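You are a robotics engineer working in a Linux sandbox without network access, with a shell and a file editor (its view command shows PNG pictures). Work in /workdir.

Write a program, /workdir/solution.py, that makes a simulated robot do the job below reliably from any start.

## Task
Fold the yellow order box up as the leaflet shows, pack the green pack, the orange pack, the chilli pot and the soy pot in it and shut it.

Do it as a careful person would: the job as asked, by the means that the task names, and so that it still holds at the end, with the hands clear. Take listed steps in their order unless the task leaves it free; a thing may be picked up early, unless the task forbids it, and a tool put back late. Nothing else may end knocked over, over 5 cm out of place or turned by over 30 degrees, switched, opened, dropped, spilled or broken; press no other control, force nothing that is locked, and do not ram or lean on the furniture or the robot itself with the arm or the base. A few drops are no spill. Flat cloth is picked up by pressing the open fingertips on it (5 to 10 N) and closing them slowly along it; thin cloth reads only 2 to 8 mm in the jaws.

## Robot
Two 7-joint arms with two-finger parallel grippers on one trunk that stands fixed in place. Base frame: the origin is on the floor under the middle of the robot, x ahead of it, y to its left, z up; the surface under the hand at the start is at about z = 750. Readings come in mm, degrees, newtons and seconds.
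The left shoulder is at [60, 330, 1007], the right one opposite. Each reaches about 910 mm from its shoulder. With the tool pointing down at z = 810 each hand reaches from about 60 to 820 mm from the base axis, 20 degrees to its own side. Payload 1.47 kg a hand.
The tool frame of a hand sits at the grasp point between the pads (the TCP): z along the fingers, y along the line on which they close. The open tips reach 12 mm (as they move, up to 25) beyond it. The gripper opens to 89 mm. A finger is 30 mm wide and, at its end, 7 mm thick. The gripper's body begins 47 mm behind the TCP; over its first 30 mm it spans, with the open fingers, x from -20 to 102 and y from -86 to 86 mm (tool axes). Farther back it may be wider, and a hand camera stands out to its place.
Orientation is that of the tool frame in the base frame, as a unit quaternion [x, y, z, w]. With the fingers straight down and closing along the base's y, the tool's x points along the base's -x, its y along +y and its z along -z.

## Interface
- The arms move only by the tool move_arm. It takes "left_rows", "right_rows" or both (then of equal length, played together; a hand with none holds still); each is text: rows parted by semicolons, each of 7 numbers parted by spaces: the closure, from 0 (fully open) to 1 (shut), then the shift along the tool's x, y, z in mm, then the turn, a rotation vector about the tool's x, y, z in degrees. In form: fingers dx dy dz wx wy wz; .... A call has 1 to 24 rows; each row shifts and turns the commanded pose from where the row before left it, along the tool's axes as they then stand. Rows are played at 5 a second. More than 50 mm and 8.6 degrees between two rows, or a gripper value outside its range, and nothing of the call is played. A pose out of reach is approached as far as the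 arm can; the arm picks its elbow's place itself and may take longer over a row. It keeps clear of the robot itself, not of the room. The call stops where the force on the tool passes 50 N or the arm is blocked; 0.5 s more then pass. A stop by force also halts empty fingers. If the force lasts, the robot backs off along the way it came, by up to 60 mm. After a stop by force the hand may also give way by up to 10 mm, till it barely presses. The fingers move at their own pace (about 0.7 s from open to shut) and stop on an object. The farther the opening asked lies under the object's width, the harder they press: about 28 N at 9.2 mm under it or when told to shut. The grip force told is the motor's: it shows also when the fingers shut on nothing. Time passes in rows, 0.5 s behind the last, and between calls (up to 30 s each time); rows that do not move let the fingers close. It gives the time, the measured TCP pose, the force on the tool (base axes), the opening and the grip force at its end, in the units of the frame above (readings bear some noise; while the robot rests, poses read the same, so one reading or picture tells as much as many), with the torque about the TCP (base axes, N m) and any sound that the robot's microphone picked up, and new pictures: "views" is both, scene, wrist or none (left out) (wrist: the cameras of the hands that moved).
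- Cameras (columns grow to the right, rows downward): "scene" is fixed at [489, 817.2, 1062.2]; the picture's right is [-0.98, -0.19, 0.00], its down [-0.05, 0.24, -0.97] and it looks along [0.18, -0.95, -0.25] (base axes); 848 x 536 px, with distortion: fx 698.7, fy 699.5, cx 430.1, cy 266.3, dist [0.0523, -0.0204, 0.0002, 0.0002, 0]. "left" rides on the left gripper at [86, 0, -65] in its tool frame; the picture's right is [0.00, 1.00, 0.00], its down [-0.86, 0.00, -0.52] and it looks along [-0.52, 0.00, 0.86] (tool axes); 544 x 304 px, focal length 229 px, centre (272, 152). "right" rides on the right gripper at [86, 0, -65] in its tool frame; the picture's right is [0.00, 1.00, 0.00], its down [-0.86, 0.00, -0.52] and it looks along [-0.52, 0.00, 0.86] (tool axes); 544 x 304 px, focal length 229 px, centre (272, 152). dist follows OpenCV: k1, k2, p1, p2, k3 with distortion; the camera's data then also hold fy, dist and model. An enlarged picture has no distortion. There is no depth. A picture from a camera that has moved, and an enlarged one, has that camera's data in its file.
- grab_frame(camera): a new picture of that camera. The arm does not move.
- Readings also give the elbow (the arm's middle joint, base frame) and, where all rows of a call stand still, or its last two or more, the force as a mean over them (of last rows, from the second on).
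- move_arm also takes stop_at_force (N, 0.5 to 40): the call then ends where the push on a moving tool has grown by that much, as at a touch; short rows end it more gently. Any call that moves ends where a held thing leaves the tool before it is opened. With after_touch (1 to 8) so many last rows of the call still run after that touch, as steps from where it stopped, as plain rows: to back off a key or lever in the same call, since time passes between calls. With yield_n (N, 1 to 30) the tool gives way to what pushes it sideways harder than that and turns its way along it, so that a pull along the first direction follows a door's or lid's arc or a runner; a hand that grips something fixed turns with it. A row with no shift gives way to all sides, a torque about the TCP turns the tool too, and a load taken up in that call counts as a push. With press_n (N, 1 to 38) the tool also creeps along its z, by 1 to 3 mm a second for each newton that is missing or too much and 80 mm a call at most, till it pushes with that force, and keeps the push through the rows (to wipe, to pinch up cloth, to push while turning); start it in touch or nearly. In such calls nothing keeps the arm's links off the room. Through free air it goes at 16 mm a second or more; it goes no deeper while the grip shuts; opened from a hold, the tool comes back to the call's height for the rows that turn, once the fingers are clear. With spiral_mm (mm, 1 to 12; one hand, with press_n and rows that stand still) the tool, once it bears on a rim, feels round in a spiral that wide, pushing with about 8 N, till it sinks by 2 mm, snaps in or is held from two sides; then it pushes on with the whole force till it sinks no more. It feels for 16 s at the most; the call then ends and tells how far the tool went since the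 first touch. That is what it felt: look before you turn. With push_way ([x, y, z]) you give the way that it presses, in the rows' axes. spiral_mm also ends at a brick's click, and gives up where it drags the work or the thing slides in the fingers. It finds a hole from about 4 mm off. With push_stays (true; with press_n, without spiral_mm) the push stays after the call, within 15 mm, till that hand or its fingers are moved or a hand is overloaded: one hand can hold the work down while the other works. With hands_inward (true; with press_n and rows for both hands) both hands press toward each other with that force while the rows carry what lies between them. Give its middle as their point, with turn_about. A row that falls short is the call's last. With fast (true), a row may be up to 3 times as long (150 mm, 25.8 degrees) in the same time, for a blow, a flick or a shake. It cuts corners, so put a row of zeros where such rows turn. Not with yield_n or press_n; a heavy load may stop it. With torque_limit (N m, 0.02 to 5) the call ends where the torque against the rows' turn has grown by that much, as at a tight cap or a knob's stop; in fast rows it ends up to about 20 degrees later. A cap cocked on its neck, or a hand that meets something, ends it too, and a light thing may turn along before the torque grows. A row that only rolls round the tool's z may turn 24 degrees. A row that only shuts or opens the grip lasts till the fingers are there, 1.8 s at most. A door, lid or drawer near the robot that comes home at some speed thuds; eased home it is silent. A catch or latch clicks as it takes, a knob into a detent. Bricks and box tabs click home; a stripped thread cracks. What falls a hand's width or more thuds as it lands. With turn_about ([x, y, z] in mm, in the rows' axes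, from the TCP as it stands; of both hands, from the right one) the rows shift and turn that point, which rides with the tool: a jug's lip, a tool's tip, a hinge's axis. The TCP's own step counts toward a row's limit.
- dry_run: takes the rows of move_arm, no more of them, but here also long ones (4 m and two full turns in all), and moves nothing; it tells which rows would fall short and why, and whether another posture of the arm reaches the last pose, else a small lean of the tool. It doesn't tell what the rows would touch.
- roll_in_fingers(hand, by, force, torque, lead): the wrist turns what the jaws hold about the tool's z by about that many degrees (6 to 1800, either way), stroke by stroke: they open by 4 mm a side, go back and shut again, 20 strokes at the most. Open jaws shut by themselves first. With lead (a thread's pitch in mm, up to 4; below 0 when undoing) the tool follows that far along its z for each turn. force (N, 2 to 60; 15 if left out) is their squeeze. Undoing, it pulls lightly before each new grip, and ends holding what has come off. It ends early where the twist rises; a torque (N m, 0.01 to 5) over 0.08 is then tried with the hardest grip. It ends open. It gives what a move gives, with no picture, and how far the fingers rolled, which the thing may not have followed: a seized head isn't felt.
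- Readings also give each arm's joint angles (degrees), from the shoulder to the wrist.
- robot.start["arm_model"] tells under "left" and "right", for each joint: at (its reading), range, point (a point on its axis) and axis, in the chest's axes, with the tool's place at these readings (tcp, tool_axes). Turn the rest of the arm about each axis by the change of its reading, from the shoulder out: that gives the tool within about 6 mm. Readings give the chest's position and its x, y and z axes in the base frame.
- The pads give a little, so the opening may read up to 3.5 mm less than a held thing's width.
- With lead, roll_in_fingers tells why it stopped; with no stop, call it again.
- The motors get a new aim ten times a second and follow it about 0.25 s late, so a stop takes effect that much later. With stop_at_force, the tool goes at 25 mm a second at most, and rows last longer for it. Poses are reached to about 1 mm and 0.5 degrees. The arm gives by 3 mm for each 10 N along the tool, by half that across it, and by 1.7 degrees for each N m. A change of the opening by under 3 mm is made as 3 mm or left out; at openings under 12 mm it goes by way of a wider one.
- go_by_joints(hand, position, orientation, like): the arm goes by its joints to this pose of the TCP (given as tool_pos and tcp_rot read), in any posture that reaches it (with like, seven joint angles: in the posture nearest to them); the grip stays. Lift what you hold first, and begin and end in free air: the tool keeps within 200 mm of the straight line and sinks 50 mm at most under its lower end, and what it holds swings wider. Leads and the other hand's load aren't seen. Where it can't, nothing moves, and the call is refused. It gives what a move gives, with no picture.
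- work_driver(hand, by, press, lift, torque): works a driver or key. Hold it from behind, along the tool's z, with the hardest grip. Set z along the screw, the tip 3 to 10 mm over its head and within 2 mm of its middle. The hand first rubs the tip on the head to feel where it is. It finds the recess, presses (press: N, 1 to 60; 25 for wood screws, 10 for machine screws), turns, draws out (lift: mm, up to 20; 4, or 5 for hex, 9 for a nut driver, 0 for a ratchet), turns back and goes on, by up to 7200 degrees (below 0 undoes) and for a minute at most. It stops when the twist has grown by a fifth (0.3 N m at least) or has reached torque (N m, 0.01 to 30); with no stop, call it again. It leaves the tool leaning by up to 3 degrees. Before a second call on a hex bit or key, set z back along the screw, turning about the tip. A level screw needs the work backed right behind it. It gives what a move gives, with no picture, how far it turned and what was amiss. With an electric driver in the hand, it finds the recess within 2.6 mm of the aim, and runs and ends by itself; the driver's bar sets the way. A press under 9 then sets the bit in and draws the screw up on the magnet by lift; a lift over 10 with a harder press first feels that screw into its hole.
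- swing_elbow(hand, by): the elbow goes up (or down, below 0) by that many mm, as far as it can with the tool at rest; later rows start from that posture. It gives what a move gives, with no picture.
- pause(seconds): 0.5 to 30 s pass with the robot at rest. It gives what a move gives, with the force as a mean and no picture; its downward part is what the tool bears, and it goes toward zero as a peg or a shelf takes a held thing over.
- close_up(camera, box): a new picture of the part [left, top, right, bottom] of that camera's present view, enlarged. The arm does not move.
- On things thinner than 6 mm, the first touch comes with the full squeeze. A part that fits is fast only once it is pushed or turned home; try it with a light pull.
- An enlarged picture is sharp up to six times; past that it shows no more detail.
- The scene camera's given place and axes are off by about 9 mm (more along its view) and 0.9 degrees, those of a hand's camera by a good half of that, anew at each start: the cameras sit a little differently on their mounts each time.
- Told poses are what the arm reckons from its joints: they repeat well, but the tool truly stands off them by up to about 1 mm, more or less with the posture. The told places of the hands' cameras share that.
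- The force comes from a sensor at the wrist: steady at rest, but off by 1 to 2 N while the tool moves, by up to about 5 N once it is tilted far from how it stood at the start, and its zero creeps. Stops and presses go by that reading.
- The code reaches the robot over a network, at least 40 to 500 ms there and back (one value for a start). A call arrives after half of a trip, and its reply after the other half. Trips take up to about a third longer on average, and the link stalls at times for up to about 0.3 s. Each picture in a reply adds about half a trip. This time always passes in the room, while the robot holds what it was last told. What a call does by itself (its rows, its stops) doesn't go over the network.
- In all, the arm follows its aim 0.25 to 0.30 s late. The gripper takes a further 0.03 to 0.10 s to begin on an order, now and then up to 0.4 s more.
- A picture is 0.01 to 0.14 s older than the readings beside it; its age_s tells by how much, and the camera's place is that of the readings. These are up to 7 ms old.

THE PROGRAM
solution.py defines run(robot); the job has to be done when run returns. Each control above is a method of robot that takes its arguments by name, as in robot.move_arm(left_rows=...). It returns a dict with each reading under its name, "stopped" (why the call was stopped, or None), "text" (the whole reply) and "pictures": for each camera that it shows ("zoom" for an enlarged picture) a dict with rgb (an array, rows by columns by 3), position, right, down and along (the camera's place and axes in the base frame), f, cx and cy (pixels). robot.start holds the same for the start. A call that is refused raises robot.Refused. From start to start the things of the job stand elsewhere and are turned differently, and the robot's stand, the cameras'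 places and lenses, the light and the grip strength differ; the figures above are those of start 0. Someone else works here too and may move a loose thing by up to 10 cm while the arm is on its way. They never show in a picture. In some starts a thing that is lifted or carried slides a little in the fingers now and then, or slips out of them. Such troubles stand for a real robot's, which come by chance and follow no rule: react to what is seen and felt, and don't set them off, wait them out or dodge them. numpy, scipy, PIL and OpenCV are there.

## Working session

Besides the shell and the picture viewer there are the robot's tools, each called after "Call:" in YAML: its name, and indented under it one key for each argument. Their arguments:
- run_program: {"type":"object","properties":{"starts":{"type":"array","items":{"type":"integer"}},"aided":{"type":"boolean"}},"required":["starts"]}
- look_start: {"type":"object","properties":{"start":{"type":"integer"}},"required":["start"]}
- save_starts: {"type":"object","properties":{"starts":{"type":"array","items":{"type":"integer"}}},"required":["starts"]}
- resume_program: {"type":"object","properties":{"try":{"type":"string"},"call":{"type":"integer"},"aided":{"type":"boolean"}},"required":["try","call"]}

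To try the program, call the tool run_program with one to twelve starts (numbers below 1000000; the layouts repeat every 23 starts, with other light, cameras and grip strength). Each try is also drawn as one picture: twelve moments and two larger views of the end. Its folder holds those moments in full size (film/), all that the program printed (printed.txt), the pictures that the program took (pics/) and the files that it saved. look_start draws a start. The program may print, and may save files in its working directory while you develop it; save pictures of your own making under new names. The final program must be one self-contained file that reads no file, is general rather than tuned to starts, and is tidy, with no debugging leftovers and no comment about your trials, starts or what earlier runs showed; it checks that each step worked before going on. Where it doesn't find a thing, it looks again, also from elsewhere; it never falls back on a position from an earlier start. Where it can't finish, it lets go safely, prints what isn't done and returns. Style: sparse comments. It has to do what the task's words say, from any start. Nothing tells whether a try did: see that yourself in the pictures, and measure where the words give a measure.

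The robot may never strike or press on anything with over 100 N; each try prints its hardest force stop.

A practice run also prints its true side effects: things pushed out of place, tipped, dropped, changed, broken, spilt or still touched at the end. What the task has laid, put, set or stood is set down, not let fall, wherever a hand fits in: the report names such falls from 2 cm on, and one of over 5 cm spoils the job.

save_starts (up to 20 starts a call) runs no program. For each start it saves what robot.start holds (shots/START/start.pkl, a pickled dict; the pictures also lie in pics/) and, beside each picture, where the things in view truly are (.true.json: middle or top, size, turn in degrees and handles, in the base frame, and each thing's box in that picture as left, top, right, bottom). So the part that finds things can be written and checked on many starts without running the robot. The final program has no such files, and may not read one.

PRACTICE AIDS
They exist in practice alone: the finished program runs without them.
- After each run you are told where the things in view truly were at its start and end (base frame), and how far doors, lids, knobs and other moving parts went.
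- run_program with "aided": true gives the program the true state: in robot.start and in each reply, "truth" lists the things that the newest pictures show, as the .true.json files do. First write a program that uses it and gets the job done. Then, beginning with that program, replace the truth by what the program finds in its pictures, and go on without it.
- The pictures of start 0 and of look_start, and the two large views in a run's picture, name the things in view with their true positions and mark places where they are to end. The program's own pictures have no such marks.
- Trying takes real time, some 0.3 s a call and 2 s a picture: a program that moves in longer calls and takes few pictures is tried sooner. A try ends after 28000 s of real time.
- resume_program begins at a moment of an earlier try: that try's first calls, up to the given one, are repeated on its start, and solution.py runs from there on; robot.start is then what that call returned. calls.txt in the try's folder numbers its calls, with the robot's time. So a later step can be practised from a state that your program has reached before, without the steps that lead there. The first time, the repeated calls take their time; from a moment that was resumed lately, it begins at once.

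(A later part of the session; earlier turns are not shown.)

```bash
cd /workdir && sed -n 1,420p dev/ops.py
```

```text
# ---------------------------------------------------------------- the job

def arc(a0, a1, step=8):
    return np.linspace(a0, a1, int(np.ceil(abs(a1 - a0) / step)) + 1)


EAR_IN = 73
# Stances for park: camera's heading, distance from the middle, place along the box.
SURVEYS = [(75, 200, 20), (50, 190, 90), (85, 240, -30)]
SEARCHES = [(-135, 220, -40), (-60, 200, 80), (-110, 230, 110), (-160, 130, -70), (75, 200, 20)]


class Hands:
    """Moves that all steps share."""

    def __init__(self, robot):
        self.robot, self.arms = robot, Arms(robot)
        self.mounts = {s: np.zeros(6) for s in NAME}
        self.box, self.angles, self.items, self.views = None, {}, {}, []

    def P(self, *a, **k):
        return self.box.pose(*a, **k)

    def about(self, pose, point, by):
        """The pose turned about a point of the box, by a rotation vector in the box's axes."""
        R, point = turn(self.box.R @ by), self.box.world(point)
        return Pose(pose.gap, point + R @ (pose.tip - point), R @ pose.R)

    def shifted(self, s, by, gap=None):
        return self.arms.aim[s].moved(self.box.R @ np.multiply(by, [s, 1, 1]), gap)

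    def go(self, s, keys, step=40, **options):
        stop = self.arms.move({s: keys}, step, **options)
        if stop:
            raise Failed('the %s hand was stopped: %s' % (NAME[s], stop))

    def route(self, s, goal, height):
        here = self.arms.aim[s]
        z = max(self.box.origin[2] + height, here.tip[2], goal.tip[2])
        up = here.moved([0, 0, z - here.tip[2]])
        keys = [up] + self.arms.swing(s, up, goal.moved([0, 0, z - goal.tip[2]]))
        return [in_reach(s, key) for key in keys] + [goal] * 2

    def travel(self, s, goal, height=150):
        self.go(s, self.route(s, goal, height))
        self.arms.sync(s)

    def park(self, cam=75, u=200, y=20, hands=NAME):
        """Lifts the hands to either side of the box, by default to where their cameras see all of it."""
        x0, y0, z0 = self.box.origin
        stand = Place(np.clip(x0, 450, 540), np.clip(y0, -80, 80), z0, -90)
        for s in sorted(hands, key=lambda s: s * stand.local(self.arms.aim[s].tip)[0]):
            goal = stand.pose(s, u, y, 240, FULL, cam)
            # A wrist that has folded over the other way is turned back well clear of the box.
            if self.arms.read(s, 'joint angles')[5] < 0:
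                self.go(s, self.arms.aim[s].moved(stand.world([s * 280, -60, 280]) - self.arms.aim[s].tip, FULL))
                self.arms.jump(s, stand.pose(s, 280, 90, 280, FULL, 75))
            if not self.is_at(s, goal):
                self.travel(s, goal, 240)
                if abs(cam) < 90:
                    self.arms.straighten(s)

    def is_at(self, s, pose):
        here = self.arms.aim[s]
        return (np.linalg.norm(here.tip - pose.tip) < 25 and np.linalg.norm(turn_of(here.R.T @ pose.R)) < 5
                and abs(here.gap - pose.gap) < 1)

    def feel(self, s, by):
        """Creeps along `by`; returns where the fingertips touched, or None."""
        start, rest = self.arms.aim[s], self.arms.read(s, 'force')
        if not self.arms.move({s: start.moved(by)}, 2, carrying=True, stop_at_force=5):
            return None
        way = np.divide(by, np.linalg.norm(by))
        self.mark('felt %s %s' % (self.arms.aim[s].tip.round(1), (self.arms.read(s, 'force') - rest).round(1)))
        touch = self.arms.aim[s].tip
        self.go(s, self.arms.aim[s].moved(-8 * way), 8)
        return touch

    def bear_down(self, s, force):
        """Lowers the hand, which is about to touch the card, until it presses with that force."""
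        rest = self.arms.read(s, 'force')[2]
        self.go(s, self.arms.aim[s].moved([0, 0, self.box.origin[2] + CARD - 3 - self.arms.aim[s].tip[2]]), 4)
        for _ in range(4):
            lack = force - (self.arms.read(s, 'force')[2] - rest)
            if lack < 2:
                return
            self.go(s, self.arms.aim[s].moved([0, 0, -min(0.45 * lack, 4)]), 2)
        self.mark('weak press %.1f' % lack)

    def hold(self, s, u, y, gap=60, cam=0, out=0, force=16, height=150):
        self.travel(s, self.P(s, u, y, 14, gap, cam, out, at=(13.5 * np.sign(out * cam), 0)), height)
        self.bear_down(s, force)

    def let_go(self, s, by=20):
        self.go(s, self.arms.aim[s].moved([0, 0, by]), 8)

    def retreat(self):
        """Sets down what the hands hold, lets go and lifts them."""
        for s in NAME:
            self.arms.aim[s] = self.arms.measured(s, self.arms.aim[s].gap)
        for s in NAME:
            if self.arms.aim[s].tip[2] > self.box.origin[2] + 225:
                continue
            opening = float(self.arms.read(s, 'opening'))
            if opening > 1.2 and self.arms.read(s, 'finger_force') > 2:
                self.arms.move({s: self.arms.aim[s].moved([0, 0, -90])}, 4, carrying=True, stop_at_force=4)
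                self.arms.move({s: [self.arms.aim[s].moved(gap=min(opening + 14, FULL))] * 3})
            here = self.arms.aim[s]
            self.arms.move({s: [in_reach(s, here.moved([0, 0, up] - 40 * here.R[:, 2])) for up in (0, 50)]}, 12)

    def attempt(self, step, *args):
        """Runs a step and tells whether it got to its end; if not, the hands draw back."""
        try:
            step(*args)
            return True
        except (Failed, self.robot.Refused) as trouble:
            print('Interrupted:', trouble)
            self.mark('INTERRUPTED %s' % trouble)
            self.retreat()
            return False

    def touching(self, s, point, face, off=0, near=0, **stance):
        """Pose with the shut fingertips against a panel, given a point in it and its normal. With `near`, the
        jaws stand that far open and the finger nearer the robot touches."""
        pose = self.P(s, *point, near, **stance)
        n = self.box.R @ np.multiply(face, [s, 1, 1])
        if near:
            pose = pose.moved(pose.R[:, 1] * np.sign(pose.R[:, 1] @ self.box.R[:, 1]) * (near / 2 + 3.25))
        return pose.moved(n * (np.abs(n @ pose.R) @ [14.5, 3.25 if near else 6.5, 0] + CARD / 2 + off))


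class Eyes(Hands):
    """Keeps track of the box and the things to pack."""

    def look(self, hands=NAME):
        poses = {s: self.arms.measured(s) for s in NAME}
        return [View(s, self.robot.grab_frame(camera=NAME[s])['pictures'][NAME[s]], poses, self.mounts[s]) for s in hands]

    def calibrate(self):
        """Views of the flat blank from three sides tell how the cameras truly sit on the hands."""
        views = []
        for stance in ((-160, 130, -70), SEARCHES[0], SURVEYS[0]):
            self.park(*stance)
            views += self.look()
        shape = Shape(views, find_blank(views, self.box.origin[2]), {}).search().refine(list(self.mounts.values()))
        self.views = [View(view.s, view.picture, view.hands, view.mount) for view in views]
        shape = Shape(self.views, shape.model()[0], {}).refine(list(self.mounts.values()))
        self.box = shape.model()[0]
        self.mark('CALIBRATED q %.2f %s' % (shape.quality, np.round(list(self.mounts.values()), 1).tolist()))
        return shape.quality > 0.7

    def survey(self, expected=(), free=(), hands=NAME):
        """Measures the box's place and the creases named as free, starting from the angles expected."""
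        self.angles.update(expected)
        fits = []
        for stance in SURVEYS:
            self.park(*stance, hands=hands)
            views = self.look(hands)
            guess = self.box if self.angles else find_blank(views, self.box.origin[2])
            fits.append(Shape(views, guess, self.angles, free).search().refine())
            if fits[-1].quality > 0.65:
                break
        shape = max(fits, key=lambda fit: fit.quality)
        self.mark('SURVEY', shape)
        if shape.quality < 0.4:
            raise Failed('the box was not recognised')
        self.views, (self.box, self.angles) = shape.views, shape.model()

    def spot(self, name, views, around=None, half=560, boxed=False):
        """Notes the item's place if one of the views shows it."""
        around = [560, 0, self.box.origin[2]] if around is None else around
        matches = [find_item(view, name, around, half, not boxed) for view in views]
        score, place = max(matches, key=lambda match: match[0])
        self.mark('spot', (name, score, place))
        if score < (0.5 if boxed or ITEMS[name][0] < 45 else 0.6):
            return False
        self.items[name] = place
        return True

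    def search(self, names):
        for stance in SEARCHES:
            if names:
                self.park(*stance)
                views = self.look()
                names = [name for name in names if not self.spot(name, views)]
        if names:
            raise Failed('not found: the ' + ', the '.join(names))
        self.park()

    def side(self, name):
        return LEFT if self.items[name].origin[1] > 0 else RIGHT


class Setup(Eyes):
    """Brings the blank to the table's edge, where a finger can get under its front wall."""

    def feel_table(self):
        self.travel(RIGHT, self.P(RIGHT, 0, 0, 22, 0, self.box.yaw + 70))
        touch = self.feel(RIGHT, [0, 0, -45])
        if touch is None:
            raise Failed('the table was not felt')
        self.box = Place(*self.box.origin[:2], touch[2] - CARD, self.box.yaw)

    def feel_edge_at(self, x, y):
        self.travel(LEFT, Pose(0, [x, y, self.box.origin[2] + 12], FORWARD), 60)
        if self.feel(LEFT, [0, 0, -21]) is not None:
            raise Failed('no gap was found in front of the table')
        touch = self.feel(LEFT, [self.box.origin[0] - x, 0, 0])
        if touch is None:
            raise Failed("the table's edge was not felt")
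        return touch[0] + 15.5

    def feel_edge(self):
        """Returns a frame on the table's front edge, with y pointing into the table."""
        rim = self.box.world(RIM)
        def free(x):
            return [y for y in range(175, int(self.arms.aim[RIGHT].tip[1]) + 110, -25) if rim[np.abs(rim[:, 1] - y) < 30, 0].min(initial=np.inf) > x]
        y1 = (free(STAND_FRONT + 75) + [175])[0]
        x1 = self.feel_edge_at(STAND_FRONT + 30, y1)
        y2 = max(min(free(x1 + 5) + [y1]), -75)
        slant = 0
        if y1 - y2 >= 100:
            slant = np.degrees(np.arctan2(x1 - self.feel_edge_at(max(x1 - 40, STAND_FRONT + 30), y2), y1 - y2))
        return Place(x1, y1, self.box.origin[2], -90 - slant)

    def choose_place(self, edge):
        middle = np.mean([item.origin[1] for item in self.items.values()])
        u = edge.local([edge.origin[0], np.clip(middle, -20, 60), 0])[0]
        return Place(*edge.world([u, 85, 0]), edge.yaw)

    def drag_ways(self, goal):
        """The blank goes most of the way before it turns, which keeps its lid off the things round it."""
        ends = [self.box, Place(*goal.world([0, 15, 0]), self.box.yaw), goal]
        if np.linalg.norm(self.box.origin - goal.origin) < 60:
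            del ends[1]
        return [[a.toward(b, t) for t in np.linspace(0, 1, 13)] for a, b in zip(ends, ends[1:])]

    def clear_way(self, goal):
        swept = np.vstack([place.world(RIM) for way in self.drag_ways(goal) for place in way[2:]])[:, :2]
        moved = False
        for name, (width, _) in ITEMS.items():
            s, here, skew = self.side(name), self.items[name].origin, self.items[name].yaw - goal.yaw
            radius, side = (49, 25 * abs(cosd(skew)) + 42 * abs(sind(skew))) if width > 45 else (20, 20)
            def clear(p):
                u, y, _ = goal.local(p)
                ahead = y - radius - max(0, WORK_X - goal.origin[0])
                return (s * u - side > (310 if ahead < 95 else 275)
                        and np.linalg.norm(swept - p[:2], axis=1).min() > radius + 6)
            out = next(d for d in range(0, 400, 10) if clear(here + goal.R[:, 0] * s * d))
            if out:
                self.move_aside(name, here + goal.R[:, 0] * s * (out + 15))
                moved = True
        return moved

    def drag(self, way):
        """Two fingertips press the blank along. It only turns with them when they press on a small panel."""
        spin = wrap(way[-1].yaw - way[0].yaw)
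        if abs(spin) < 1.5:
            s, u, cam = RIGHT, 0, way[0].yaw + 70
        else:
            s, u, cam = RIGHT if spin < 0 else LEFT, 127, 90 if abs(spin) > 60 else -90
        self.hold(s, u, 0, 76, cam, force=9)
        z = self.box.local(self.arms.aim[s].tip)[2]
        self.go(s, [place.pose(s, u, 0, z, 76, cam) for place in way[1:]], 12)
        self.mark('dragged')
        self.let_go(s)

    def align(self, goal):
        for _ in range(8):
            u, y, _ = goal.local(self.box.origin)
            if abs(u) < 15 and abs(y) < 4 and abs(wrap(self.box.yaw - goal.yaw)) < 2:
                return
            self.drag(self.drag_ways(goal)[0])
            self.survey()
        raise Failed("the blank did not come to the table's edge")


class Tray(Setup):
    """Steps 2 to 5 of the leaflet."""

    def scoop_front(self):
        """Puts the left hand's lower finger under the front wall's edge."""
        def finger(y, z, gap=60):
            return self.P(LEFT, 60, y, z, gap, -90, back=-40, at=(0, -gap / 2))
        self.go(LEFT, self.arms.aim[LEFT].moved(gap=60))
        self.arms.jump(LEFT, finger(-135, 130))
        self.travel(LEFT, finger(-135, 18), 0)
        self.go(LEFT, finger(-100, -24), 12)
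        return finger

    def start_back_crease(self):
        """Bends the back wall's crease a little, so that a finger fits under the lid."""
        self.hold(RIGHT, 40, 88)
        finger = self.scoop_front()
        def carry(a, off=0):
            return finger(HALF_Y - (174 + off) * cosd(a) + 22 * sind(40), (174 + off) * sind(a) - 22 * cosd(40))
        self.go(LEFT, [carry(a) for a in arc(0, 62, 3)], 12)
        self.mark('lifted')
        self.go(LEFT, [carry(48, 5), carry(36, 15), carry(28, 50)], 15)
        self.go(LEFT, self.shifted(LEFT, [60, 0, 40]))
        self.let_go(RIGHT, 60)
        self.travel(RIGHT, self.P(RIGHT, 30, 32, 50, 60), 60)
        self.go(RIGHT, [self.P(RIGHT, 30, 32, 26, 60), self.P(RIGHT, 30, 25, CARD - 1, 60)], 6)
        self.let_go(RIGHT)

    def raise_front(self):
        self.hold(RIGHT, 60, 25)
        finger = self.scoop_front()
        keys = [finger(-HALF_Y - 57 * cosd(a) + 20 * sind(40), 57 * sind(a) - 20 * cosd(40)) for a in arc(0, 48)]
        keys += [finger(-HALF_Y - 41 * cosd(a) - 2 * sind(a), 1 + 41 * sind(a) - 2 * cosd(a), 40) for a in arc(60, 141)]
        self.go(LEFT, keys + keys[-1:], 8)
        self.mark('front pushed')
        self.go(LEFT, [finger(-58, 48, 40), finger(-95, 75, 40)], 10)

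    def raise_back(self):
        self.hold(RIGHT, 190, 0, cam=90, out=22, height=100)
        def finger(a, u=66, r=205):
            return self.P(LEFT, u, HALF_Y + r * cosd(a) + 17 * sind(a), r * sind(a) - 17 * cosd(a), 0, 0, out=63,
                          back=np.interp(a, [30, 70], [-20, 0]))
        def presser(a, r, u, out, back):
            return self.touching(LEFT, [u, HALF_Y + r * cosd(a), 1 + r * sind(a)], [0, sind(a), -cosd(a)], out=out, back=back)
        self.travel(LEFT, finger(17, 180), 130)
        self.go(LEFT, finger(17), 25)
        self.mark('under lid')
        keys = [finger(a) for a in arc(17, 100, 5)]
        keys += [presser(105 + 25 * t, 190 - 142 * t, 66 - 26 * t, 65 - 50 * t, 25 * t) for t in np.linspace(0, 1, 9)]
        self.go(LEFT, keys, 20)
        self.mark('130')
        for a, sink in [(140, 0), (160, 9)] + [(164, sink) for sink in range(13, 27)]:
            self.go(LEFT, presser(a, 48, 40, 15, 25).moved([0, 0, -sink]), 4)
            _, y, z = self.box.local(self.arms.measured(LEFT, 0).tip)
            bent = np.degrees(np.arctan2(z - 4, y - HALF_Y))
            self.mark('press %d %.1f %.1f bent %.1f' % (sink, y, z, bent))
            if bent > 162 or np.linalg.norm(self.arms.read(LEFT, 'force')) > 39:
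                break
        keys = [presser(a, 48, 40, 15, 25) for a in arc(a, 130)]
        self.go(LEFT, keys + [presser(a, 50, 40, 15 + (130 - a) * 0.7, 25) for a in arc(120, 72)], 10)
        self.go(LEFT, self.shifted(LEFT, [90, 40, 60]))
        self.let_go(RIGHT, 60)

    def bracing(self, s, u=55, y=-15, z=12):
        return self.P(s, u, y, z, 60, 90, 15, at=(13.5, 0))

    def brace(self, s):
        """Presses the floor down, with the hand's side keeping the lid from tipping forward."""
        self.travel(s, self.bracing(s, 190, -45, 85), 85)
        self.go(s, [self.bracing(s, 55, -45, 85), self.bracing(s, 55, -28, 50), self.bracing(s)], 25)
        self.bear_down(s, 12)

    def unbrace(self, s):
        self.go(s, self.bracing(s), 5)
        self.go(s, [self.bracing(s, 55, -26, 50), self.bracing(s, 55, -45, 90), self.bracing(s, 190, -45, 90)], 25)

    def slide_back(self, by):
        self.brace(RIGHT)
        self.go(RIGHT, self.shifted(RIGHT, [0, by, 0]), 8)
        self.box = Place(*self.box.world([0, by, 0]), self.box.yaw)
        self.unbrace(RIGHT)

    def fold_ear(self, s, e, wall, to, first):
        """e is -1 for the front ear and 1 for the back ear."""
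        up, inward = np.array([0, e * cosd(wall), sind(wall)]), np.array([0, -e * sind(wall), cosd(wall)])
        def finger(a, off=0):
            along, face = [cosd(a), 0, 0] + sind(a) * inward, [sind(a), 0, 0] - cosd(a) * inward
            back = np.interp(a, [10, 90], [15, -22] if e > 0 else [-22, 0])
            h = np.interp(a, [30, 100], [19 if e > 0 else 24, 24])
            cam = np.interp(a, [60, 130], [120, 70]) if e > 0 else 65
            pose = self.touching(s, [96, e * HALF_Y, 1] + h * up + 38 * along, face, off, cam=cam, out=40, back=back)
            lowest = pose.tip[2] - np.abs(pose.R[2]) @ [15.5, 6.5, 0]
            return pose.moved([0, 0, max(0, self.box.origin[2] + 2 + 3 * (a > 0) - lowest)])
        start = finger(first, 14)
        near = start.moved(self.box.R @ [s * 20, e * 22, 12])
        self.travel(s, near.moved(self.box.R @ [s * 55, 0, 35]), 75)
        self.go(s, [near, start] + [finger(a) for a in arc(first, to, 12)], 14, stop_at_force=18)
        self.mark('ear pushed')
        self.go(s, self.shifted(s, [75, -e * 15, 45]), 25)

    def fold_ears(self, s, to):
        """Folds those ears on side s that are not yet in."""
        ears = [(e, wall, self.angles.get((name, s), 0)) for e, wall, name in ((1, 85, 'back ear'), (-1, 55, 'front ear'))]
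        if min(angle for *_, angle in ears) >= EAR_IN:
            return
        self.brace(-s)
        for e, wall, angle in ears:
            if angle < EAR_IN:
                self.fold_ear(s, e, wall, to, angle - 15 if angle > 40 else min(angle - 5, -25 * (e > 0)))
        self.unbrace(-s)

    def square_back(self, s):
        def finger(u, y):
            return self.touching(s, [u, y, 90], [0, 1, 0], out=45, back=20)
        self.travel(s, finger(185, 92), 90)
        self.go(s, [finger(70, 92), finger(70, 75)], 30)
        self.go(s, [finger(70, HALF_Y - 8), finger(70, 85)], 8)
        self.go(s, finger(200, 85))

    def grip_front(self, s, wall=57):
        def hand(h, gap, wall=wall):
            pose = self.P(s, 45, -HALF_Y, 1 + h, gap, 90, out=38)
            return self.about(pose, [0, -HALF_Y, 1], [90 - wall, 0, 0])
        # Leaning outward first takes the wrist round its stretched posture.
        self.travel(s, hand(100, 36, 90).moved(self.box.R @ [0, -35, 0]), 110)
        self.go(s, hand(85, 36))
        self.go(s, [hand(24, 36), hand(24, 0), hand(24, 0)], 15)

    def pusher(self, s, u, z, gap, out, y=10, back=-42):
        """Pose that puts the lowest corner of the finger nearer the box's middle at (u, y, z)."""
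        return self.P(s, u, y, z, gap, 0, out, back, at=(-14, -gap / 2 - 3))

    def roll_wall(self, s, lifted, upright=None):
        def lifter(a):
            t = (a - 30) / 60
            return self.pusher(s, HALF_X + 92 * cosd(a) + 12 * sind(a), 92 * sind(a) - 12 * cosd(a), 56 * t, 45 - 45 * t, -30, 0)
        self.travel(s, self.pusher(s, 240, 110, 0, 45, -30, 0), 110)
        # Far from the shoulder, the elbow has to stand out a little for the wrist to lean toward the robot.
        if self.arms.read(s, 'joint angles')[1] > 8:
            self.arms.jump(s, self.arms.aim[s], 24)
        self.travel(s, self.pusher(s, 240, 26, 0, 45, -30, 0), 0)
```

```bash
cd /workdir && sed -n 420,691p dev/ops.py
```

```text
        self.travel(s, self.pusher(s, 240, 26, 0, 45, -30, 0), 0)
        lower = [self.arms.aim[-s]]
        self.go(-s, lifted, 12)
        self.go(s, self.pusher(s, 192, 26, 0, 45, -30, 0), 15)
        self.mark('under')
        self.arms.move({s: [self.arms.aim[s].toward(lifter(30), t) for t in np.linspace(0.125, 1, 8)], -s: lower}, 10)
        self.go(s, [lifter(a) for a in arc(30, 90)] + [self.pusher(s, HALF_X + 10, 94, 56, 0, -20, -24)], 14)
        self.mark('up')
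        if upright:
            self.go(-s, upright, 8)
        keys = [self.pusher(s, 96 - 40 * sind(a) + 7 * cosd(a), 57 + 40 * cosd(a) + 3 * sind(a), 56, 0, -20, -24) for a in arc(10, 90, 10)]
        self.go(s, keys, 6)
        self.go(s, [self.pusher(s, u, z, gap, 0, -20, -24) for u, z, gap in ((54, 42, 52), (60, 26, 40), (76, 20, 21))], 5)
        self.mark('150')
        def cage(z, gap=7, u=97.5, y=25, back=-42):
            return self.P(s, u, y, z, gap, back=back)
        self.go(s, [cage(27, 22, 89, -7, -24), cage(30, 22, 89), cage(24, 22, 89)], 6)
        self.arms.clicks = 0
        self.go(s, [cage(23, 12, 94), cage(23), cage(23), cage(16)], 4)
        for z in range(13, 2, -2):
            self.go(s, cage(z), 2)
            if self.arms.read(s, 'force')[2] > 16 or self.arms.clicks > 1:
                break
        self.mark('pressed %d' % z)
        for k in range(5):
            if self.arms.clicks > 1:
                break
            self.go(s, [cage(z - k // 2, gap) for gap in (13, 13, 0, 0, 0, 0, 13, 13)], 14)
        self.go(s, [cage(z, 24), cage(28, 24, 96), cage(28, 24, 96, -7, -24)], 6)
        self.mark('latched %d after %d' % (self.arms.clicks, k))
        if not self.arms.clicks:
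            print('No click was heard from the %s wall; a look will tell whether it stays up.' % NAME[s])
        return cage(28, 0, 96, -7, -24)

    def let_wall_go(self, s):
        free = self.arms.aim[s].moved(gap=26)
        self.go(s, [free, free, free.moved([0, 0, 60]), free.moved(self.box.R @ [s * 90, -40, 90])], 20)

    def roll_walls(self):
        self.grip_front(LEFT)
        self.square_back(RIGHT)
        self.mark('gripped')
        grip = self.arms.aim[LEFT]
        pinch = self.roll_wall(RIGHT, self.about(grip, [-217, 0, 0], [0, -9, 0]).moved([0, 0, 22]),
                               [self.about(grip, [0, -HALF_Y, 1], [-33, 0, 0])])
        self.go(RIGHT, [pinch] * 3)
        free = self.arms.aim[LEFT].moved(gap=30)
        self.go(LEFT, [free, free, free.moved(-free.R[:, 2] * 70)], 20)
        self.roll_wall(LEFT, self.arms.aim[RIGHT].moved([0, 0, 66]))
        for s in (LEFT, RIGHT):
            self.let_wall_go(s)


class Packing(Tray):
    def holds(self, s, name):
        return -2 < self.arms.read(s, 'opening') - ITEMS[name][0] < 4

    def item_hand(self, name, place, z, gap=None, lean=16):
        """Pose for holding the item at this place, z above the table."""
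        width = ITEMS[name][0]
        return place.pose(1, 0, 0, z + (15 if width > 45 else 19), gap or width - 3, 0, back=lean)

    def grip(self, s, name, place, z, room, lean):
        """Comes down round the item and shuts on it; tells whether it is held."""
        width = ITEMS[name][0]
        def hand(up, gap=None):
            return self.item_hand(name, place, z + up, gap, lean)
        self.go(s, [hand(55, width + room), hand(22, width + room)], 15)
        if not self.arms.move({s: hand(0, width + room)}, 4, stop_at_force=6):
            self.go(s, [hand(0, width + 8), hand(0), hand(0)], 10)
            self.mark('gripped %s %s' % (self.arms.read(s, 'opening'), self.arms.read(s, 'finger_force')))
            if self.holds(s, name):
                return True
        self.go(s, [self.arms.aim[s].moved(gap=width + room)] * 2 + [hand(55, width + room)], 15)
        return False

    def take(self, s, name, lean, heading):
        """Grips an item on the table after a look from close above; returns its place, turned like the hand."""
        width = ITEMS[name][0]
        def stance():
            item = self.items[name]
            yaw = bearing(s, self.item_hand(name, item, 0, None, lean)) - 90
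            return Place(*item.origin, yaw + (wrap(2 * (item.yaw - yaw)) / 2 if width > 45 else s * heading))
        for _ in range(6):
            before = stance()
            for z in (55, 150):
                self.travel(s, in_reach(s, self.item_hand(name, before, z, width + 28, lean)), 70)
                if self.spot(name, self.look([s]), before.origin, 150):
                    break
            else:
                self.search([name])
            at = stance()
            if np.linalg.norm(at.origin - before.origin) < 20 and abs(wrap(at.yaw - before.yaw)) < 15:
                if z > 55:
                    self.travel(s, self.item_hand(name, at, 55, width + 28, lean), 70)
                if self.grip(s, name, at, 0, 28, lean):
                    return at
        raise Failed('the %s could not be gripped' % name)

    def move_aside(self, name, goal):
        s, width = self.side(name), ITEMS[name][0]
        for _ in range(3):
            at = self.take(s, name, 0, 0)
            there = Place(*goal, at.yaw)
            keys = [self.item_hand(name, place, z, None, 0) for place, z in ((at, 6), (there, 6), (there, 0))]
            self.arms.move({s: keys}, 10, carrying=True)
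            held = self.holds(s, name)
            self.items[name] = Place(*self.arms.aim[s].tip[:2], goal[2], at.yaw)
            self.go(s, [self.arms.aim[s].moved(gap=width + 20)] * 3 + [self.shifted(s, [0, 0, 55], width + 20)], 15)
            if held:
                return
        raise Failed('the %s could not be moved aside' % name)

    def over(self, s, x, y, skew=0):
        """An item's place in or beside the box; toward the box the hand turns its camera away from the lid."""
        return Place(*self.box.world([x, y, 0]), self.box.yaw + skew + s * np.interp(s * x, [60, 270], [180, 135]))

    def set_down(self, s, name, x, y):
        if self.holds(s, name):
            self.arms.move({s: self.item_hand(name, self.over(s, x, y), CARD)}, 4, carrying=True, stop_at_force=5)
        free = self.arms.aim[s].moved(gap=ITEMS[name][0] + 4)
        self.go(s, [free] * 3 + [free.moved([0, 0, self.box.origin[2] + 95 - free.tip[2]])], 12)
        if s * self.box.local(free.tip)[0] < 200:
            self.go(s, [self.item_hand(name, self.over(s, u, -15), 90, free.gap) for u in (x, s * 270)])

    def carry_in(self, name, x, y):
        """Takes the item from the table and sets it down at (x, y) in the box."""
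        s = self.side(name)
        at = self.take(s, name, 16, 70)
        lane = self.over(s, s * 270, -15)
        way = [(at, 38)] + [(Place(*lane.origin, yaw), 38) for yaw in arc(at.yaw, lane.yaw, 45)]
        way += [(self.over(s, u, v), z) for u, v, z in ((s * 170, -15, 72), (x, -15, 72), (x, y, 68), (x, y, 36))]
        if not self.arms.move({s: [self.item_hand(name, place, z) for place, z in way]}, 20, carrying=True):
            self.arms.sync(s)
        elif self.holds(s, name):
            raise Failed('the %s was stopped on its way' % name)
        self.mark('carried %s' % self.holds(s, name))
        self.set_down(s, name, x, y)

    def shift_in_box(self, name, x, y):
        """Takes up an item that lies elsewhere in the box and sets it down at (x, y)."""
        s, width, (u, v, skew) = self.side(name), ITEMS[name][0], self.seat(name)
        at = self.over(s, np.clip(u, width / 2 - 80, 80 - width / 2), v, np.clip(skew, -35, 35))
        self.travel(s, self.item_hand(name, self.over(s, s * 270, -15), 90, width + 10), 240)
        self.go(s, [self.item_hand(name, place, 90, width + 10) for place in (self.over(s, u, -15), at)])
        if self.grip(s, name, at, CARD, 10, 16):
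            lift = 36 if np.hypot(u - x, v - y) > 25 else 6
            way = [(at, lift), (self.over(s, x, y), lift)]
            self.arms.move({s: [self.item_hand(name, place, z) for place, z in way]}, 10, carrying=True)
        self.set_down(s, name, x, y)

    def seat(self, name):
        """Where the item lies in the box's frame, and how far it is turned from lying lengthwise."""
        item = self.items[name]
        return *self.box.local(item.origin)[:2], wrap(2 * (item.yaw - self.box.yaw)) / 2 * (ITEMS[name][0] > 45)

    def seen_in_box(self, name):
        if not self.spot(name, self.views, self.box.world([0, 0, CARD]), 90, boxed=True):
            return False
        x, y, _ = self.seat(name)
        return abs(x) < HALF_X and abs(y) < HALF_Y

    def pack(self, name, x, y):
        boxed = False
        for _ in range(5):
            self.attempt(self.shift_in_box if boxed else self.carry_in, name, x, y)
            self.survey()
            boxed = self.seen_in_box(name)
            if not boxed:
                self.search([name])
                continue
            u, v, skew = self.seat(name)
            if abs(u - x) < 10 and abs(v - y) < 12 and abs(skew) < 14:
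                return
        raise Failed('the %s did not come to lie in its place' % name)

    def over_middle(self, z, gap, y=4, at=(0, 0)):
        return self.P(RIGHT, 0, y, z, gap, 180, back=-16, at=at)

    def work_in_box(self, keys, step):
        self.travel(RIGHT, self.over_middle(100, keys[0].gap, -21), 100)
        self.go(RIGHT, [self.over_middle(75, keys[0].gap), keys[0]], 12)
        self.go(RIGHT, keys[1:], step)
        gap = keys[-1].gap
        self.go(RIGHT, [self.over_middle(75, gap), self.over_middle(105, gap, -21)], 15)
        self.go(RIGHT, self.P(RIGHT, 270, -15, 110, gap, -130, back=-16))

    def spread(self):
        """Opens the jaws between the packs to make room for the pots."""
        self.work_in_box([self.over_middle(20, gap) for gap in (0, 15, 15, 22, 22, 28, 28, 34, 34, 34, 28)], 15)

    def gather(self):
        """Presses a fingertip on each pack and draws both against the pots, which leaves room for the lid's wings."""
        steps = [(36, 84), (29, 84)] + [(29, gap) for gap in np.linspace(84, 56, 9)] + [(29, 56), (36, 56)]
        self.work_in_box([self.over_middle(z, gap, at=(12.5, 0)) for z, gap in steps], 3)


class Closing(Packing):
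    """Steps 6 and 7 of the leaflet."""

    def pinch_lid(self):
        """Takes the lid by its top and breaks its crease in; the light box would slide away from a stiff one."""
        def hand(z, gap):
            return self.P(RIGHT, 20, HALF_Y, z, gap, -90)
        self.travel(RIGHT, hand(245, 50), 245)
        self.go(RIGHT, [hand(160, 50), hand(160, 0), hand(160, 0)], 20)
        bends = [*arc(0, 48, 4), *arc(48, -4, 4), 0]
        self.go(RIGHT, [self.about(hand(160, 0), [0, HALF_Y, WALL + 1], [a, 0, 0]) for a in bends], 10)

    def fold_wing(self, s):
        """The near finger takes the wing round its crease, then the jaws shut on wing and lid."""
        def finger(a, off=0):
            return self.touching(s, [90 + 35 * cosd(a), HALF_Y - 35 * sind(a), 122], [sind(a), cosd(a), 0], off, near=46,
                                 cam=90, out=57, back=np.interp(a, [30, 90], [20, 0]))
        def jaws(gap):
            return self.P(s, 60, HALF_Y - max(gap / 2 - 6.5, 0), 122, gap, 90, 57)
        self.travel(s, finger(0, 14).moved(self.box.R @ [s * 60, 0, 25]), 130)
        self.go(s, [finger(0, 14)] + [finger(a) for a in arc(0, 135, 12)], 12)
        self.go(s, [jaws(gap) for gap in (28, 13, 0, 0, 13, 13, 0, 0, 0)], 13)
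        self.mark('wing pinched %s %s' % (self.arms.read(s, 'opening'), self.arms.read(s, 'finger_force')))
        if not 3.5 < self.arms.read(s, 'opening') < 14:
            raise Failed('the %s wing is not between the jaws' % NAME[s])
        self.angles['wing', s] = 100

    def let_wing_go(self, s):
        def hand(u, gap):
            return self.P(s, u, HALF_Y + 7 - gap / 2, 122, gap, 90, 57)
        self.go(s, [hand(60, 14), hand(60, 72), hand(60, 72)], 12)
        self.go(s, [hand(125, 72), hand(190, 72).moved([0, 0, 30])], 25)

    def fold_tuck(self):
        def finger(a, off=0):
            return self.touching(RIGHT, [25, HALF_Y - 38 * sind(a), 173 + 38 * cosd(a)], [0, cosd(a), sind(a)], off, out=20)
        self.travel(RIGHT, finger(0, 10), 240)
        self.go(RIGHT, [finger(a) for a in arc(0, 146, 12)], 10)
        self.go(RIGHT, [finger(a) for a in arc(130, 70, 15)] + [finger(70, 25)], 15)
        self.angles['tuck'] = 72
        self.go(RIGHT, self.shifted(RIGHT, [170, 0, 0]))

    def fold_flaps(self):
        """One hand holds the lid while the other folds."""
        if self.angles.get('tuck', 0) < 30:
            self.pinch_lid()
        self.fold_wing(LEFT)
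        free = self.arms.aim[RIGHT].moved(gap=40)
        self.go(RIGHT, [free, free, free.moved([0, 0, 85])], 25)
        self.fold_tuck()
        self.fold_wing(RIGHT)
        for s in (RIGHT, LEFT):
            self.let_wing_go(s)

    def lower_lid(self):
        """The far finger pushes the lid down while the near one keeps the tuck flap upright."""
        def hand(a, r=72, gap=None, tilt=14):
            gap = gap or ((116 - r) * sind(a) + cosd(a) - 1) / cosd(tilt)
            y, z = HALF_Y - r * sind(a) + cosd(a), WALL + 1 + r * cosd(a) + sind(a)
            return self.P(RIGHT, 10, y, z, gap, -90, back=-tilt, at=(0, gap / 2))
        self.travel(RIGHT, hand(-6, 100, 86, 0), 215)
        keys = [hand(a, 100 - a * 28 / 48, 86, 0) for a in arc(0, 48, 6)]
        self.go(RIGHT, keys + [hand(57, 72, 86, 0), hand(58, 72, 62, 0), hand(59, 72, 50, 7)] + [hand(60)] * 3, 8)
        self.mark('tuck in')
        self.go(RIGHT, [hand(a) for a in arc(60, 72, 2)], 4)
        self.mark('lid 72')
        self.arms.move({RIGHT: [hand(73, 72, 62), hand(89, 78, 60, 0)]}, 4, stop_at_force=12)
        self.mark('lid 89')
        self.go(RIGHT, self.shifted(RIGHT, [0, 0, 45]), 10)

    def press_lid(self, force):
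        self.travel(RIGHT, self.P(RIGHT, 0, -42, 125, 0, -90), 125)
        self.arms.move({RIGHT: self.P(RIGHT, 0, -42, 52, 0, -90)}, 4, stop_at_force=force)
        self.mark('lid pressed')
        self.go(RIGHT, self.shifted(RIGHT, [0, 0, 50]), 10)
```

```bash
cd /workdir && cat dev/see.py
```

```text
# ---------------------------------------------------------------- pictures

def hand_parts(pose):
    """Corners of convex parts that together cover a hand."""
    g, r = pose.gap / 2, reach(pose.gap)
    parts = [[(a * x, b * y, z) for a in (-1, 1) for x, y, z in shape] for b in (-1, 1) for shape in (
        [(16, g, r), (16, g + 8, r), (16, g, r - 48), (16, g + 8, r - 48), (10, g + 14, r - 13), (10, g + 14, r - 48)],
        [(15, g + 2, r - 38), (15, g + 20, r - 38), (15, 0, -60), (8, g + 52, r - 62), (8, g + 52, r - 82)])]
    parts.append([(a * x, b * y, z) for a in (-1, 1) for b in (-1, 1) for x, y, z in ((25, 52, -47), (45, 50, -260))])
    parts.append([(x, b * 17, z) for b in (-1, 1) for x, z in ((75, -62), (115, -70), (115, -110), (30, -130))])
    return [np.array(part) @ pose.R.T + pose.tcp for part in parts]


class View:
    """A hand camera's picture, white-balanced, with its yellow pixels and those that the hands hide."""

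    def __init__(self, s, picture, hands, mount):
        self.s, self.picture, self.hands, self.mount = s, picture, hands, mount
        rgb = picture['rgb'].astype(np.float32)
        self.hidden = self.cover(hand_parts(hands[s])[:4] + hand_parts(hands[-s]))
        self.hidden = cv2.dilate(self.hidden, np.ones((5, 5), np.uint8) if mount.any() else np.ones((21, 21), np.uint8))
        top, low = rgb.max(axis=2), rgb.min(axis=2)
        grey = (low > 0.7 * top) & (low > 40) & (top < 245) & (self.hidden == 0)
        tint = np.median(rgb[grey] / rgb[grey][:, 1:2], axis=0) if grey.sum() > 2000 else 1
        self.rgb = (rgb / tint).astype(np.float32)
        r, g, b = cv2.split(cv2.GaussianBlur(self.rgb, (0, 0), 0.7))
        self.yellow = ((g - b > 0.45 * (g + 8)) & (g > 0.6 * r) & (g < 0.98 * r)).astype(np.float32)
        self.vote = (2 * self.yellow - 1) * (self.hidden == 0)

    def project(self, points):
        p = self.picture
        axes = np.column_stack([p['right'], p['down'], p['along']])
        q = ((points - np.asarray(p['position'])) @ axes - self.mount[:3]) @ turn(self.mount[3:] / 10)
        return q[..., :2] / np.maximum(q[..., 2:], 5) * p['f'] + [p['cx'] - 0.5, p['cy'] - 0.5]

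    def cover(self, parts):
        mask = np.zeros(self.picture['rgb'].shape[:2], np.uint8)
        corners = np.round(self.project(np.vstack(parts)) * 8).astype(np.int32)
        for part in np.split(corners, np.cumsum([len(part) for part in parts])[:-1]):
            cv2.fillConvexPoly(mask, cv2.convexHull(part), 1, shift=3)
        return mask


def pick(image, at, outside=0):
    return cv2.remap(image, at.astype(np.float32), None, cv2.INTER_LINEAR, borderValue=outside)


def plane(place, z, half, step):
    """Points of a level square round the place; the first index runs along its x."""
    g = np.arange(-(half // step), half // step + 1) * step
    return place.world(np.dstack([*np.meshgrid(g, g, indexing='ij'), np.full((len(g), len(g)), z)]))


def panel_frames(box, angles):
    frames = {None: (box.R, box.world([0, 0, CARD / 2]))}
    for name, (parent, point, axis, _) in PANELS.items():
        R, t = frames[parent]
        fold, point = turn(np.multiply([*axis, 0], angles.get(name, 0))), np.array([*point, 0])
        frames[name] = R @ fold, t + R @ (point - fold @ point)
    return frames


def panel_corners(box, angles):
    frames = panel_frames(box, angles)
    return [np.array(outline) @ frames[name][0][:, :2].T + frames[name][1] for name, (*_, outline) in PANELS.items()]


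def panel_edges(box, angles):
    """For points all along the panels' outlines: place, direction of the edge and normal of the panel."""
    frames, rows = panel_frames(box, angles), []
    for name, (points, directions) in EDGES.items():
        R, t = frames[name]
        rows.append([points @ R.T + t, directions @ R.T, np.broadcast_to(R[:, 2], points.shape)])
    return np.concatenate(rows, axis=1)


def find_blank(views, z):
    """Best place for the flat blank anywhere on the table."""
    step, best = 6, (-np.inf, None)
    shape = np.zeros((101, 101), np.float32)
    for *_, outline in PANELS.values():
        cv2.fillPoly(shape, [np.int32(np.round(np.array(outline)[:, ::-1] / step + 50))], 1)
    shape += 0.5 * (shape - cv2.dilate(shape, np.ones((9, 9), np.uint8)))
    for yaw in range(-180, 180, 8):
        grid = plane(Place(500, 0, z, yaw), CARD, 620, step)
        votes = np.clip(sum(pick(view.vote, view.project(grid)) for view in views), -1, 1)
        score = cv2.filter2D(votes, -1, shape, borderType=cv2.BORDER_CONSTANT)
        i = np.unravel_index(score.argmax(), score.shape)
        best = max(best, (score[i], Place(*grid[i][:2], z, yaw)), key=lambda entry: entry[0])
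    return best[1]


class Shape:
    """Fits the box's place, and the angles of the creases named, to its outline in the pictures."""

    def __init__(self, views, box, angles, creases=()):
        self.views, self.z, self.angles, self.creases = views, box.origin[2], angles, list(creases)
        self.guess = np.array([*box.origin[:2], box.yaw] + [angles.get(name, 0) for name in creases], float)
        self.values = self.guess

    def model(self, values=None):
        x, y, yaw, *angles = self.values if values is None else values
        return Place(x, y, self.z, yaw), {**self.angles, **dict(zip(self.creases, angles))}

    def overlap(self, values):
        corners = panel_corners(*self.model(values))
        doubt = 0.4 * np.abs(values - self.guess)[3:].sum()
        return sum(cv2.sumElems(view.vote * view.cover(corners))[0] for view in self.views) - doubt

    def improve(self, candidates):
        score, values = max(((self.overlap(values), values) for values in candidates), key=lambda entry: entry[0])
        better = score > self.score
        if better:
            self.score, self.values = score, values
        return better

    def search(self):
        self.score, unit = self.overlap(self.values), np.eye(len(self.values))
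        ways = [*unit[:2], unit[0] + unit[1], unit[0] - unit[1], 0.4 * unit[2], *1.5 * unit[3:]]
        for step in (4, 48, 24, 12, 6, 3, 1.5):
            for _ in range(8):
                if not any([self.improve([self.values + step * way, self.values - step * way]) for way in ways]):
                    break
            for name, way in zip(self.creases, unit[3:]):
                if step in (48, 6) and 'ear' in name[0]:
                    self.improve([self.values + (angle - self.values @ way) * way for angle in range(-50, 121, 8)])
        return self

    def match_edges(self, view, span):
        """Which outline points border the background, their outward normals and how far out the picture has them."""
        points, directions, _ = panel_edges(*self.model())
        cover, at = view.cover(panel_corners(*self.model())).astype(np.float32), view.project(points)
        out = (view.project(points + directions) - at) @ [[0, 1], [-1, 0]]
        out /= np.linalg.norm(out, axis=1, keepdims=True) + 1e-9
        out *= np.sign(np.diff(pick(cover, at[:, None] + out[:, None] * [[2], [-2]])) + 1e-6)
        t = np.arange(-span - 2.5, span + 2.6, 0.5)
        line = at[:, None] + out[:, None] * t[:, None]
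        model, yellow, blue = pick(cover, line), pick(view.yellow, line), pick(view.rgb[..., 2], line)
        drop = yellow[:, :-10] + yellow[:, 3:-7] - yellow[:, 7:-3] - yellow[:, 10:] - 0.03 * np.abs(t[5:-5])
        k = drop.argmax(axis=1)
        near = np.take_along_axis(blue, k[:, None] + np.arange(1, 11), axis=1)
        rise = near[:, -1:] - near[:, :3].mean(axis=1, keepdims=True)
        card = np.clip((near[:, -1:] - near) / np.maximum(rise, 1), 0, 1).sum(axis=1)
        offset = np.where(rise[:, 0] > 25, t[k + 1] - 0.25 + card / 2, t[k + 5])
        border = (model[:, (t < -0.9) & (t > -4)].min(axis=1) > 0.5) & (model[:, (t > 1.4) & (t < 4)].max(axis=1) < 0.5)
        border &= pick(view.hidden, line, 1).max(axis=1) == 0
        use = border & (drop.max(axis=1) > 1.2)
        return use, out[use], (at * out).sum(axis=1)[use] + offset[use], border.sum()

    def refine(self, mounts=()):
        """Least squares on the outline; the cameras' mounts, if given, are fitted too. Sets `quality`,
        the share of the outline that lies where the model has it."""
        n = len(self.values)
        for span in (7, 4, 2.5):
            matches, start = [self.match_edges(view, span) for view in self.views], self.values

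            def misses(x):
                for mount, values in zip(mounts, x[n:].reshape(-1, 6)):
                    mount[:] = values
                points, _, normals = panel_edges(*self.model(x[:n]))
                rows = []
                for view, (use, out, seen, _) in zip(self.views, matches):
                    faces = [(view.project(points[use] + side * normals[use]) * out).sum(axis=1) for side in (-1, 1)]
                    rows.append(np.maximum(*faces) - seen)
                return np.concatenate(rows + [(x[:n] - start) / 20, x[n:] / 8])
            fit = least_squares(misses, np.concatenate([self.values, *mounts]), loss='soft_l1', f_scale=0.4, max_nfev=12)
            self.values, left = fit.x[:n], misses(fit.x)[:-len(fit.x)]
        self.quality = (np.abs(left) < 1.5).sum() / max(sum(match[3] for match in matches), 60)
        return self


def flap_angle(views, box, angles, name):
    """The angle at which a flap's free edges lie best on edges in the pictures; it may stand in front of other card."""
    points, directions = EDGES[name]
    free = np.abs(points[:, 0]) > 100

    def contrast(angle):
        R, t = panel_frames(box, {**angles, name: angle})[name]
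        total = 0
        for view in views:
            at = view.project(points[free] @ R.T + t)
            out = (view.project((points + directions)[free] @ R.T + t) - at) @ [[0, 1], [-1, 0]]
            line = at[:, None] + out[:, None] / np.linalg.norm(out, axis=1)[:, None, None] * [[-1.5], [0], [1.5]]
            total += np.minimum(np.ptp(np.log(pick(view.rgb[..., 1], line) + 10), axis=1), 0.4).mean()
        return total
    return max(range(30, 111, 2), key=contrast)


def item_sketch(name, step, foot):
    """An item as seen in the plane of its top, where its foot appears shifted by `foot`:
    its colours, its extent, the part of its top that has its own colour, and a pack's stars and the label round them."""
    width, colour = ITEMS[name]
    n = 2 * ((np.array([27, 45] if width > 45 else [21, 21]) + np.abs(foot)) // step).astype(int) + 1
    x, y = np.meshgrid(*[(np.arange(3 * k) - 1.5 * k + 0.5) * step / 3 for k in n], indexing='ij')

    def outline(t):
        u, v = x - t * foot[0], y - t * foot[1]
        return (abs(u) < 26 - 3 * t) & (abs(v - 1) < 43.5 - 3 * t) if width > 45 else np.hypot(u, v) < 20 - 6 * t
    top, whole = outline(0), np.any([outline(t) for t in np.linspace(0, 1, 5)], axis=0)
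    if width > 45:
        ink = ((y > 17.5) | (abs(x) > 24.5) | (y < -41)) + 0.35 * (abs(x) < 20) * ((abs(y - 7) < 3) * 1.0 - (abs(y - 29.5) < 3.5))
    else:
        ink = (np.hypot(x, y) < 16.7) - 0.3 * (np.hypot(x, y) < 8)
    image = 220 + ink[..., None] * np.subtract(colour, 220)
    star = np.hypot(abs(x) - 10, abs(y + 12.7) - 8.3)
    image[(star < 5.5) & (width > 45)] = 210, 180, 110
    image[~top] = np.multiply(colour, 0.6)
    return [cv2.resize(a.astype(np.float32), (int(n[1]), int(n[0])), interpolation=cv2.INTER_AREA)
            for a in (image, whole, top * (ink > 0.9), star < 4.5, (star > 8) & (star < 12))]


def match_item(view, name, place, half, step, sides):
    """Best match of the item, turned like the place, in a square round it."""
    def mean(values, weights):
        return cv2.filter2D(values, -1, weights / weights.sum(), borderType=cv2.BORDER_CONSTANT)

    def damp_glare(rgb):
        return rgb - 0.6 * rgb.mean(axis=2, keepdims=True)
    eye = place.local(view.picture['position'])
    image, whole, ink, stars, label = item_sketch(name, step, eye[:2] * ITEM_TOP / eye[2] * sides)
    image = damp_glare(image)
    image = (image - np.average(image.reshape(-1, 3), axis=0, weights=whole.ravel())) * whole[..., None]
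    grid = plane(place, ITEM_TOP, half + step * max(whole.shape) / 2, step)
    at = view.project(grid)
    rgb = pick(view.rgb, at)
    seen = damp_glare(rgb)
    together = sum(cv2.filter2D(seen[..., c], -1, image[..., c]) for c in range(3)) / np.sqrt((image ** 2).sum() * whole.sum())
    spread = np.sqrt(np.maximum(mean((seen ** 2).sum(axis=2), whole) - (mean(seen, whole) ** 2).sum(axis=2), 0) + 40)
    own, red = np.subtract(*ITEMS[name][1][:2]), mean(rgb[..., 0] - rgb[..., 1], ink)
    fits = red / own > 0.1 if abs(own) > 50 else abs(red) < 18
    fits &= (mean(np.float32(pick(view.hidden, at, 1)), whole) < 0.1) & (mean(pick(view.yellow, at), ink) < 0.3)
    if ITEMS[name][0] > 45:
        tan = (rgb[..., 0] - rgb[..., 2]) / (rgb.sum(axis=2) + 30)
        fits = fits * np.clip(0.6 + 12 * (mean(tan, stars) - mean(tan, label)), 0.6, 1)
    score = together / spread * fits * (np.linalg.norm(grid[..., :2] - place.origin[:2], axis=2) <= half)
    i = np.unravel_index(score.argmax(), score.shape)
    return score[i], Place(*grid[i][:2], place.origin[2], place.yaw)


def find_item(view, name, around, half, sides=True):
    """Score and place of the item's best match within `half` of a point; in the box its sides do not show."""
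    def best(places, turns, half, step):
        matches = [match_item(view, name, Place(*place.origin, place.yaw + by), half, step, sides)
                   for place in places for by in (turns if pack else [0])]
        return max(matches, key=lambda match: match[0])
    pack = ITEMS[name][0] > 45
    rough = [match_item(view, name, Place(*around, yaw), half, 3 if pack else 2.5, False) for yaw in range(0, 360, 20 if pack else 360)]
    _, place = best([place for _, place in sorted(rough, key=lambda match: -match[0])[:8]], (-7, 0, 7), 10 if pack else 24, 2)
    return best([place], range(-6, 7, 2), 4, 1)
```

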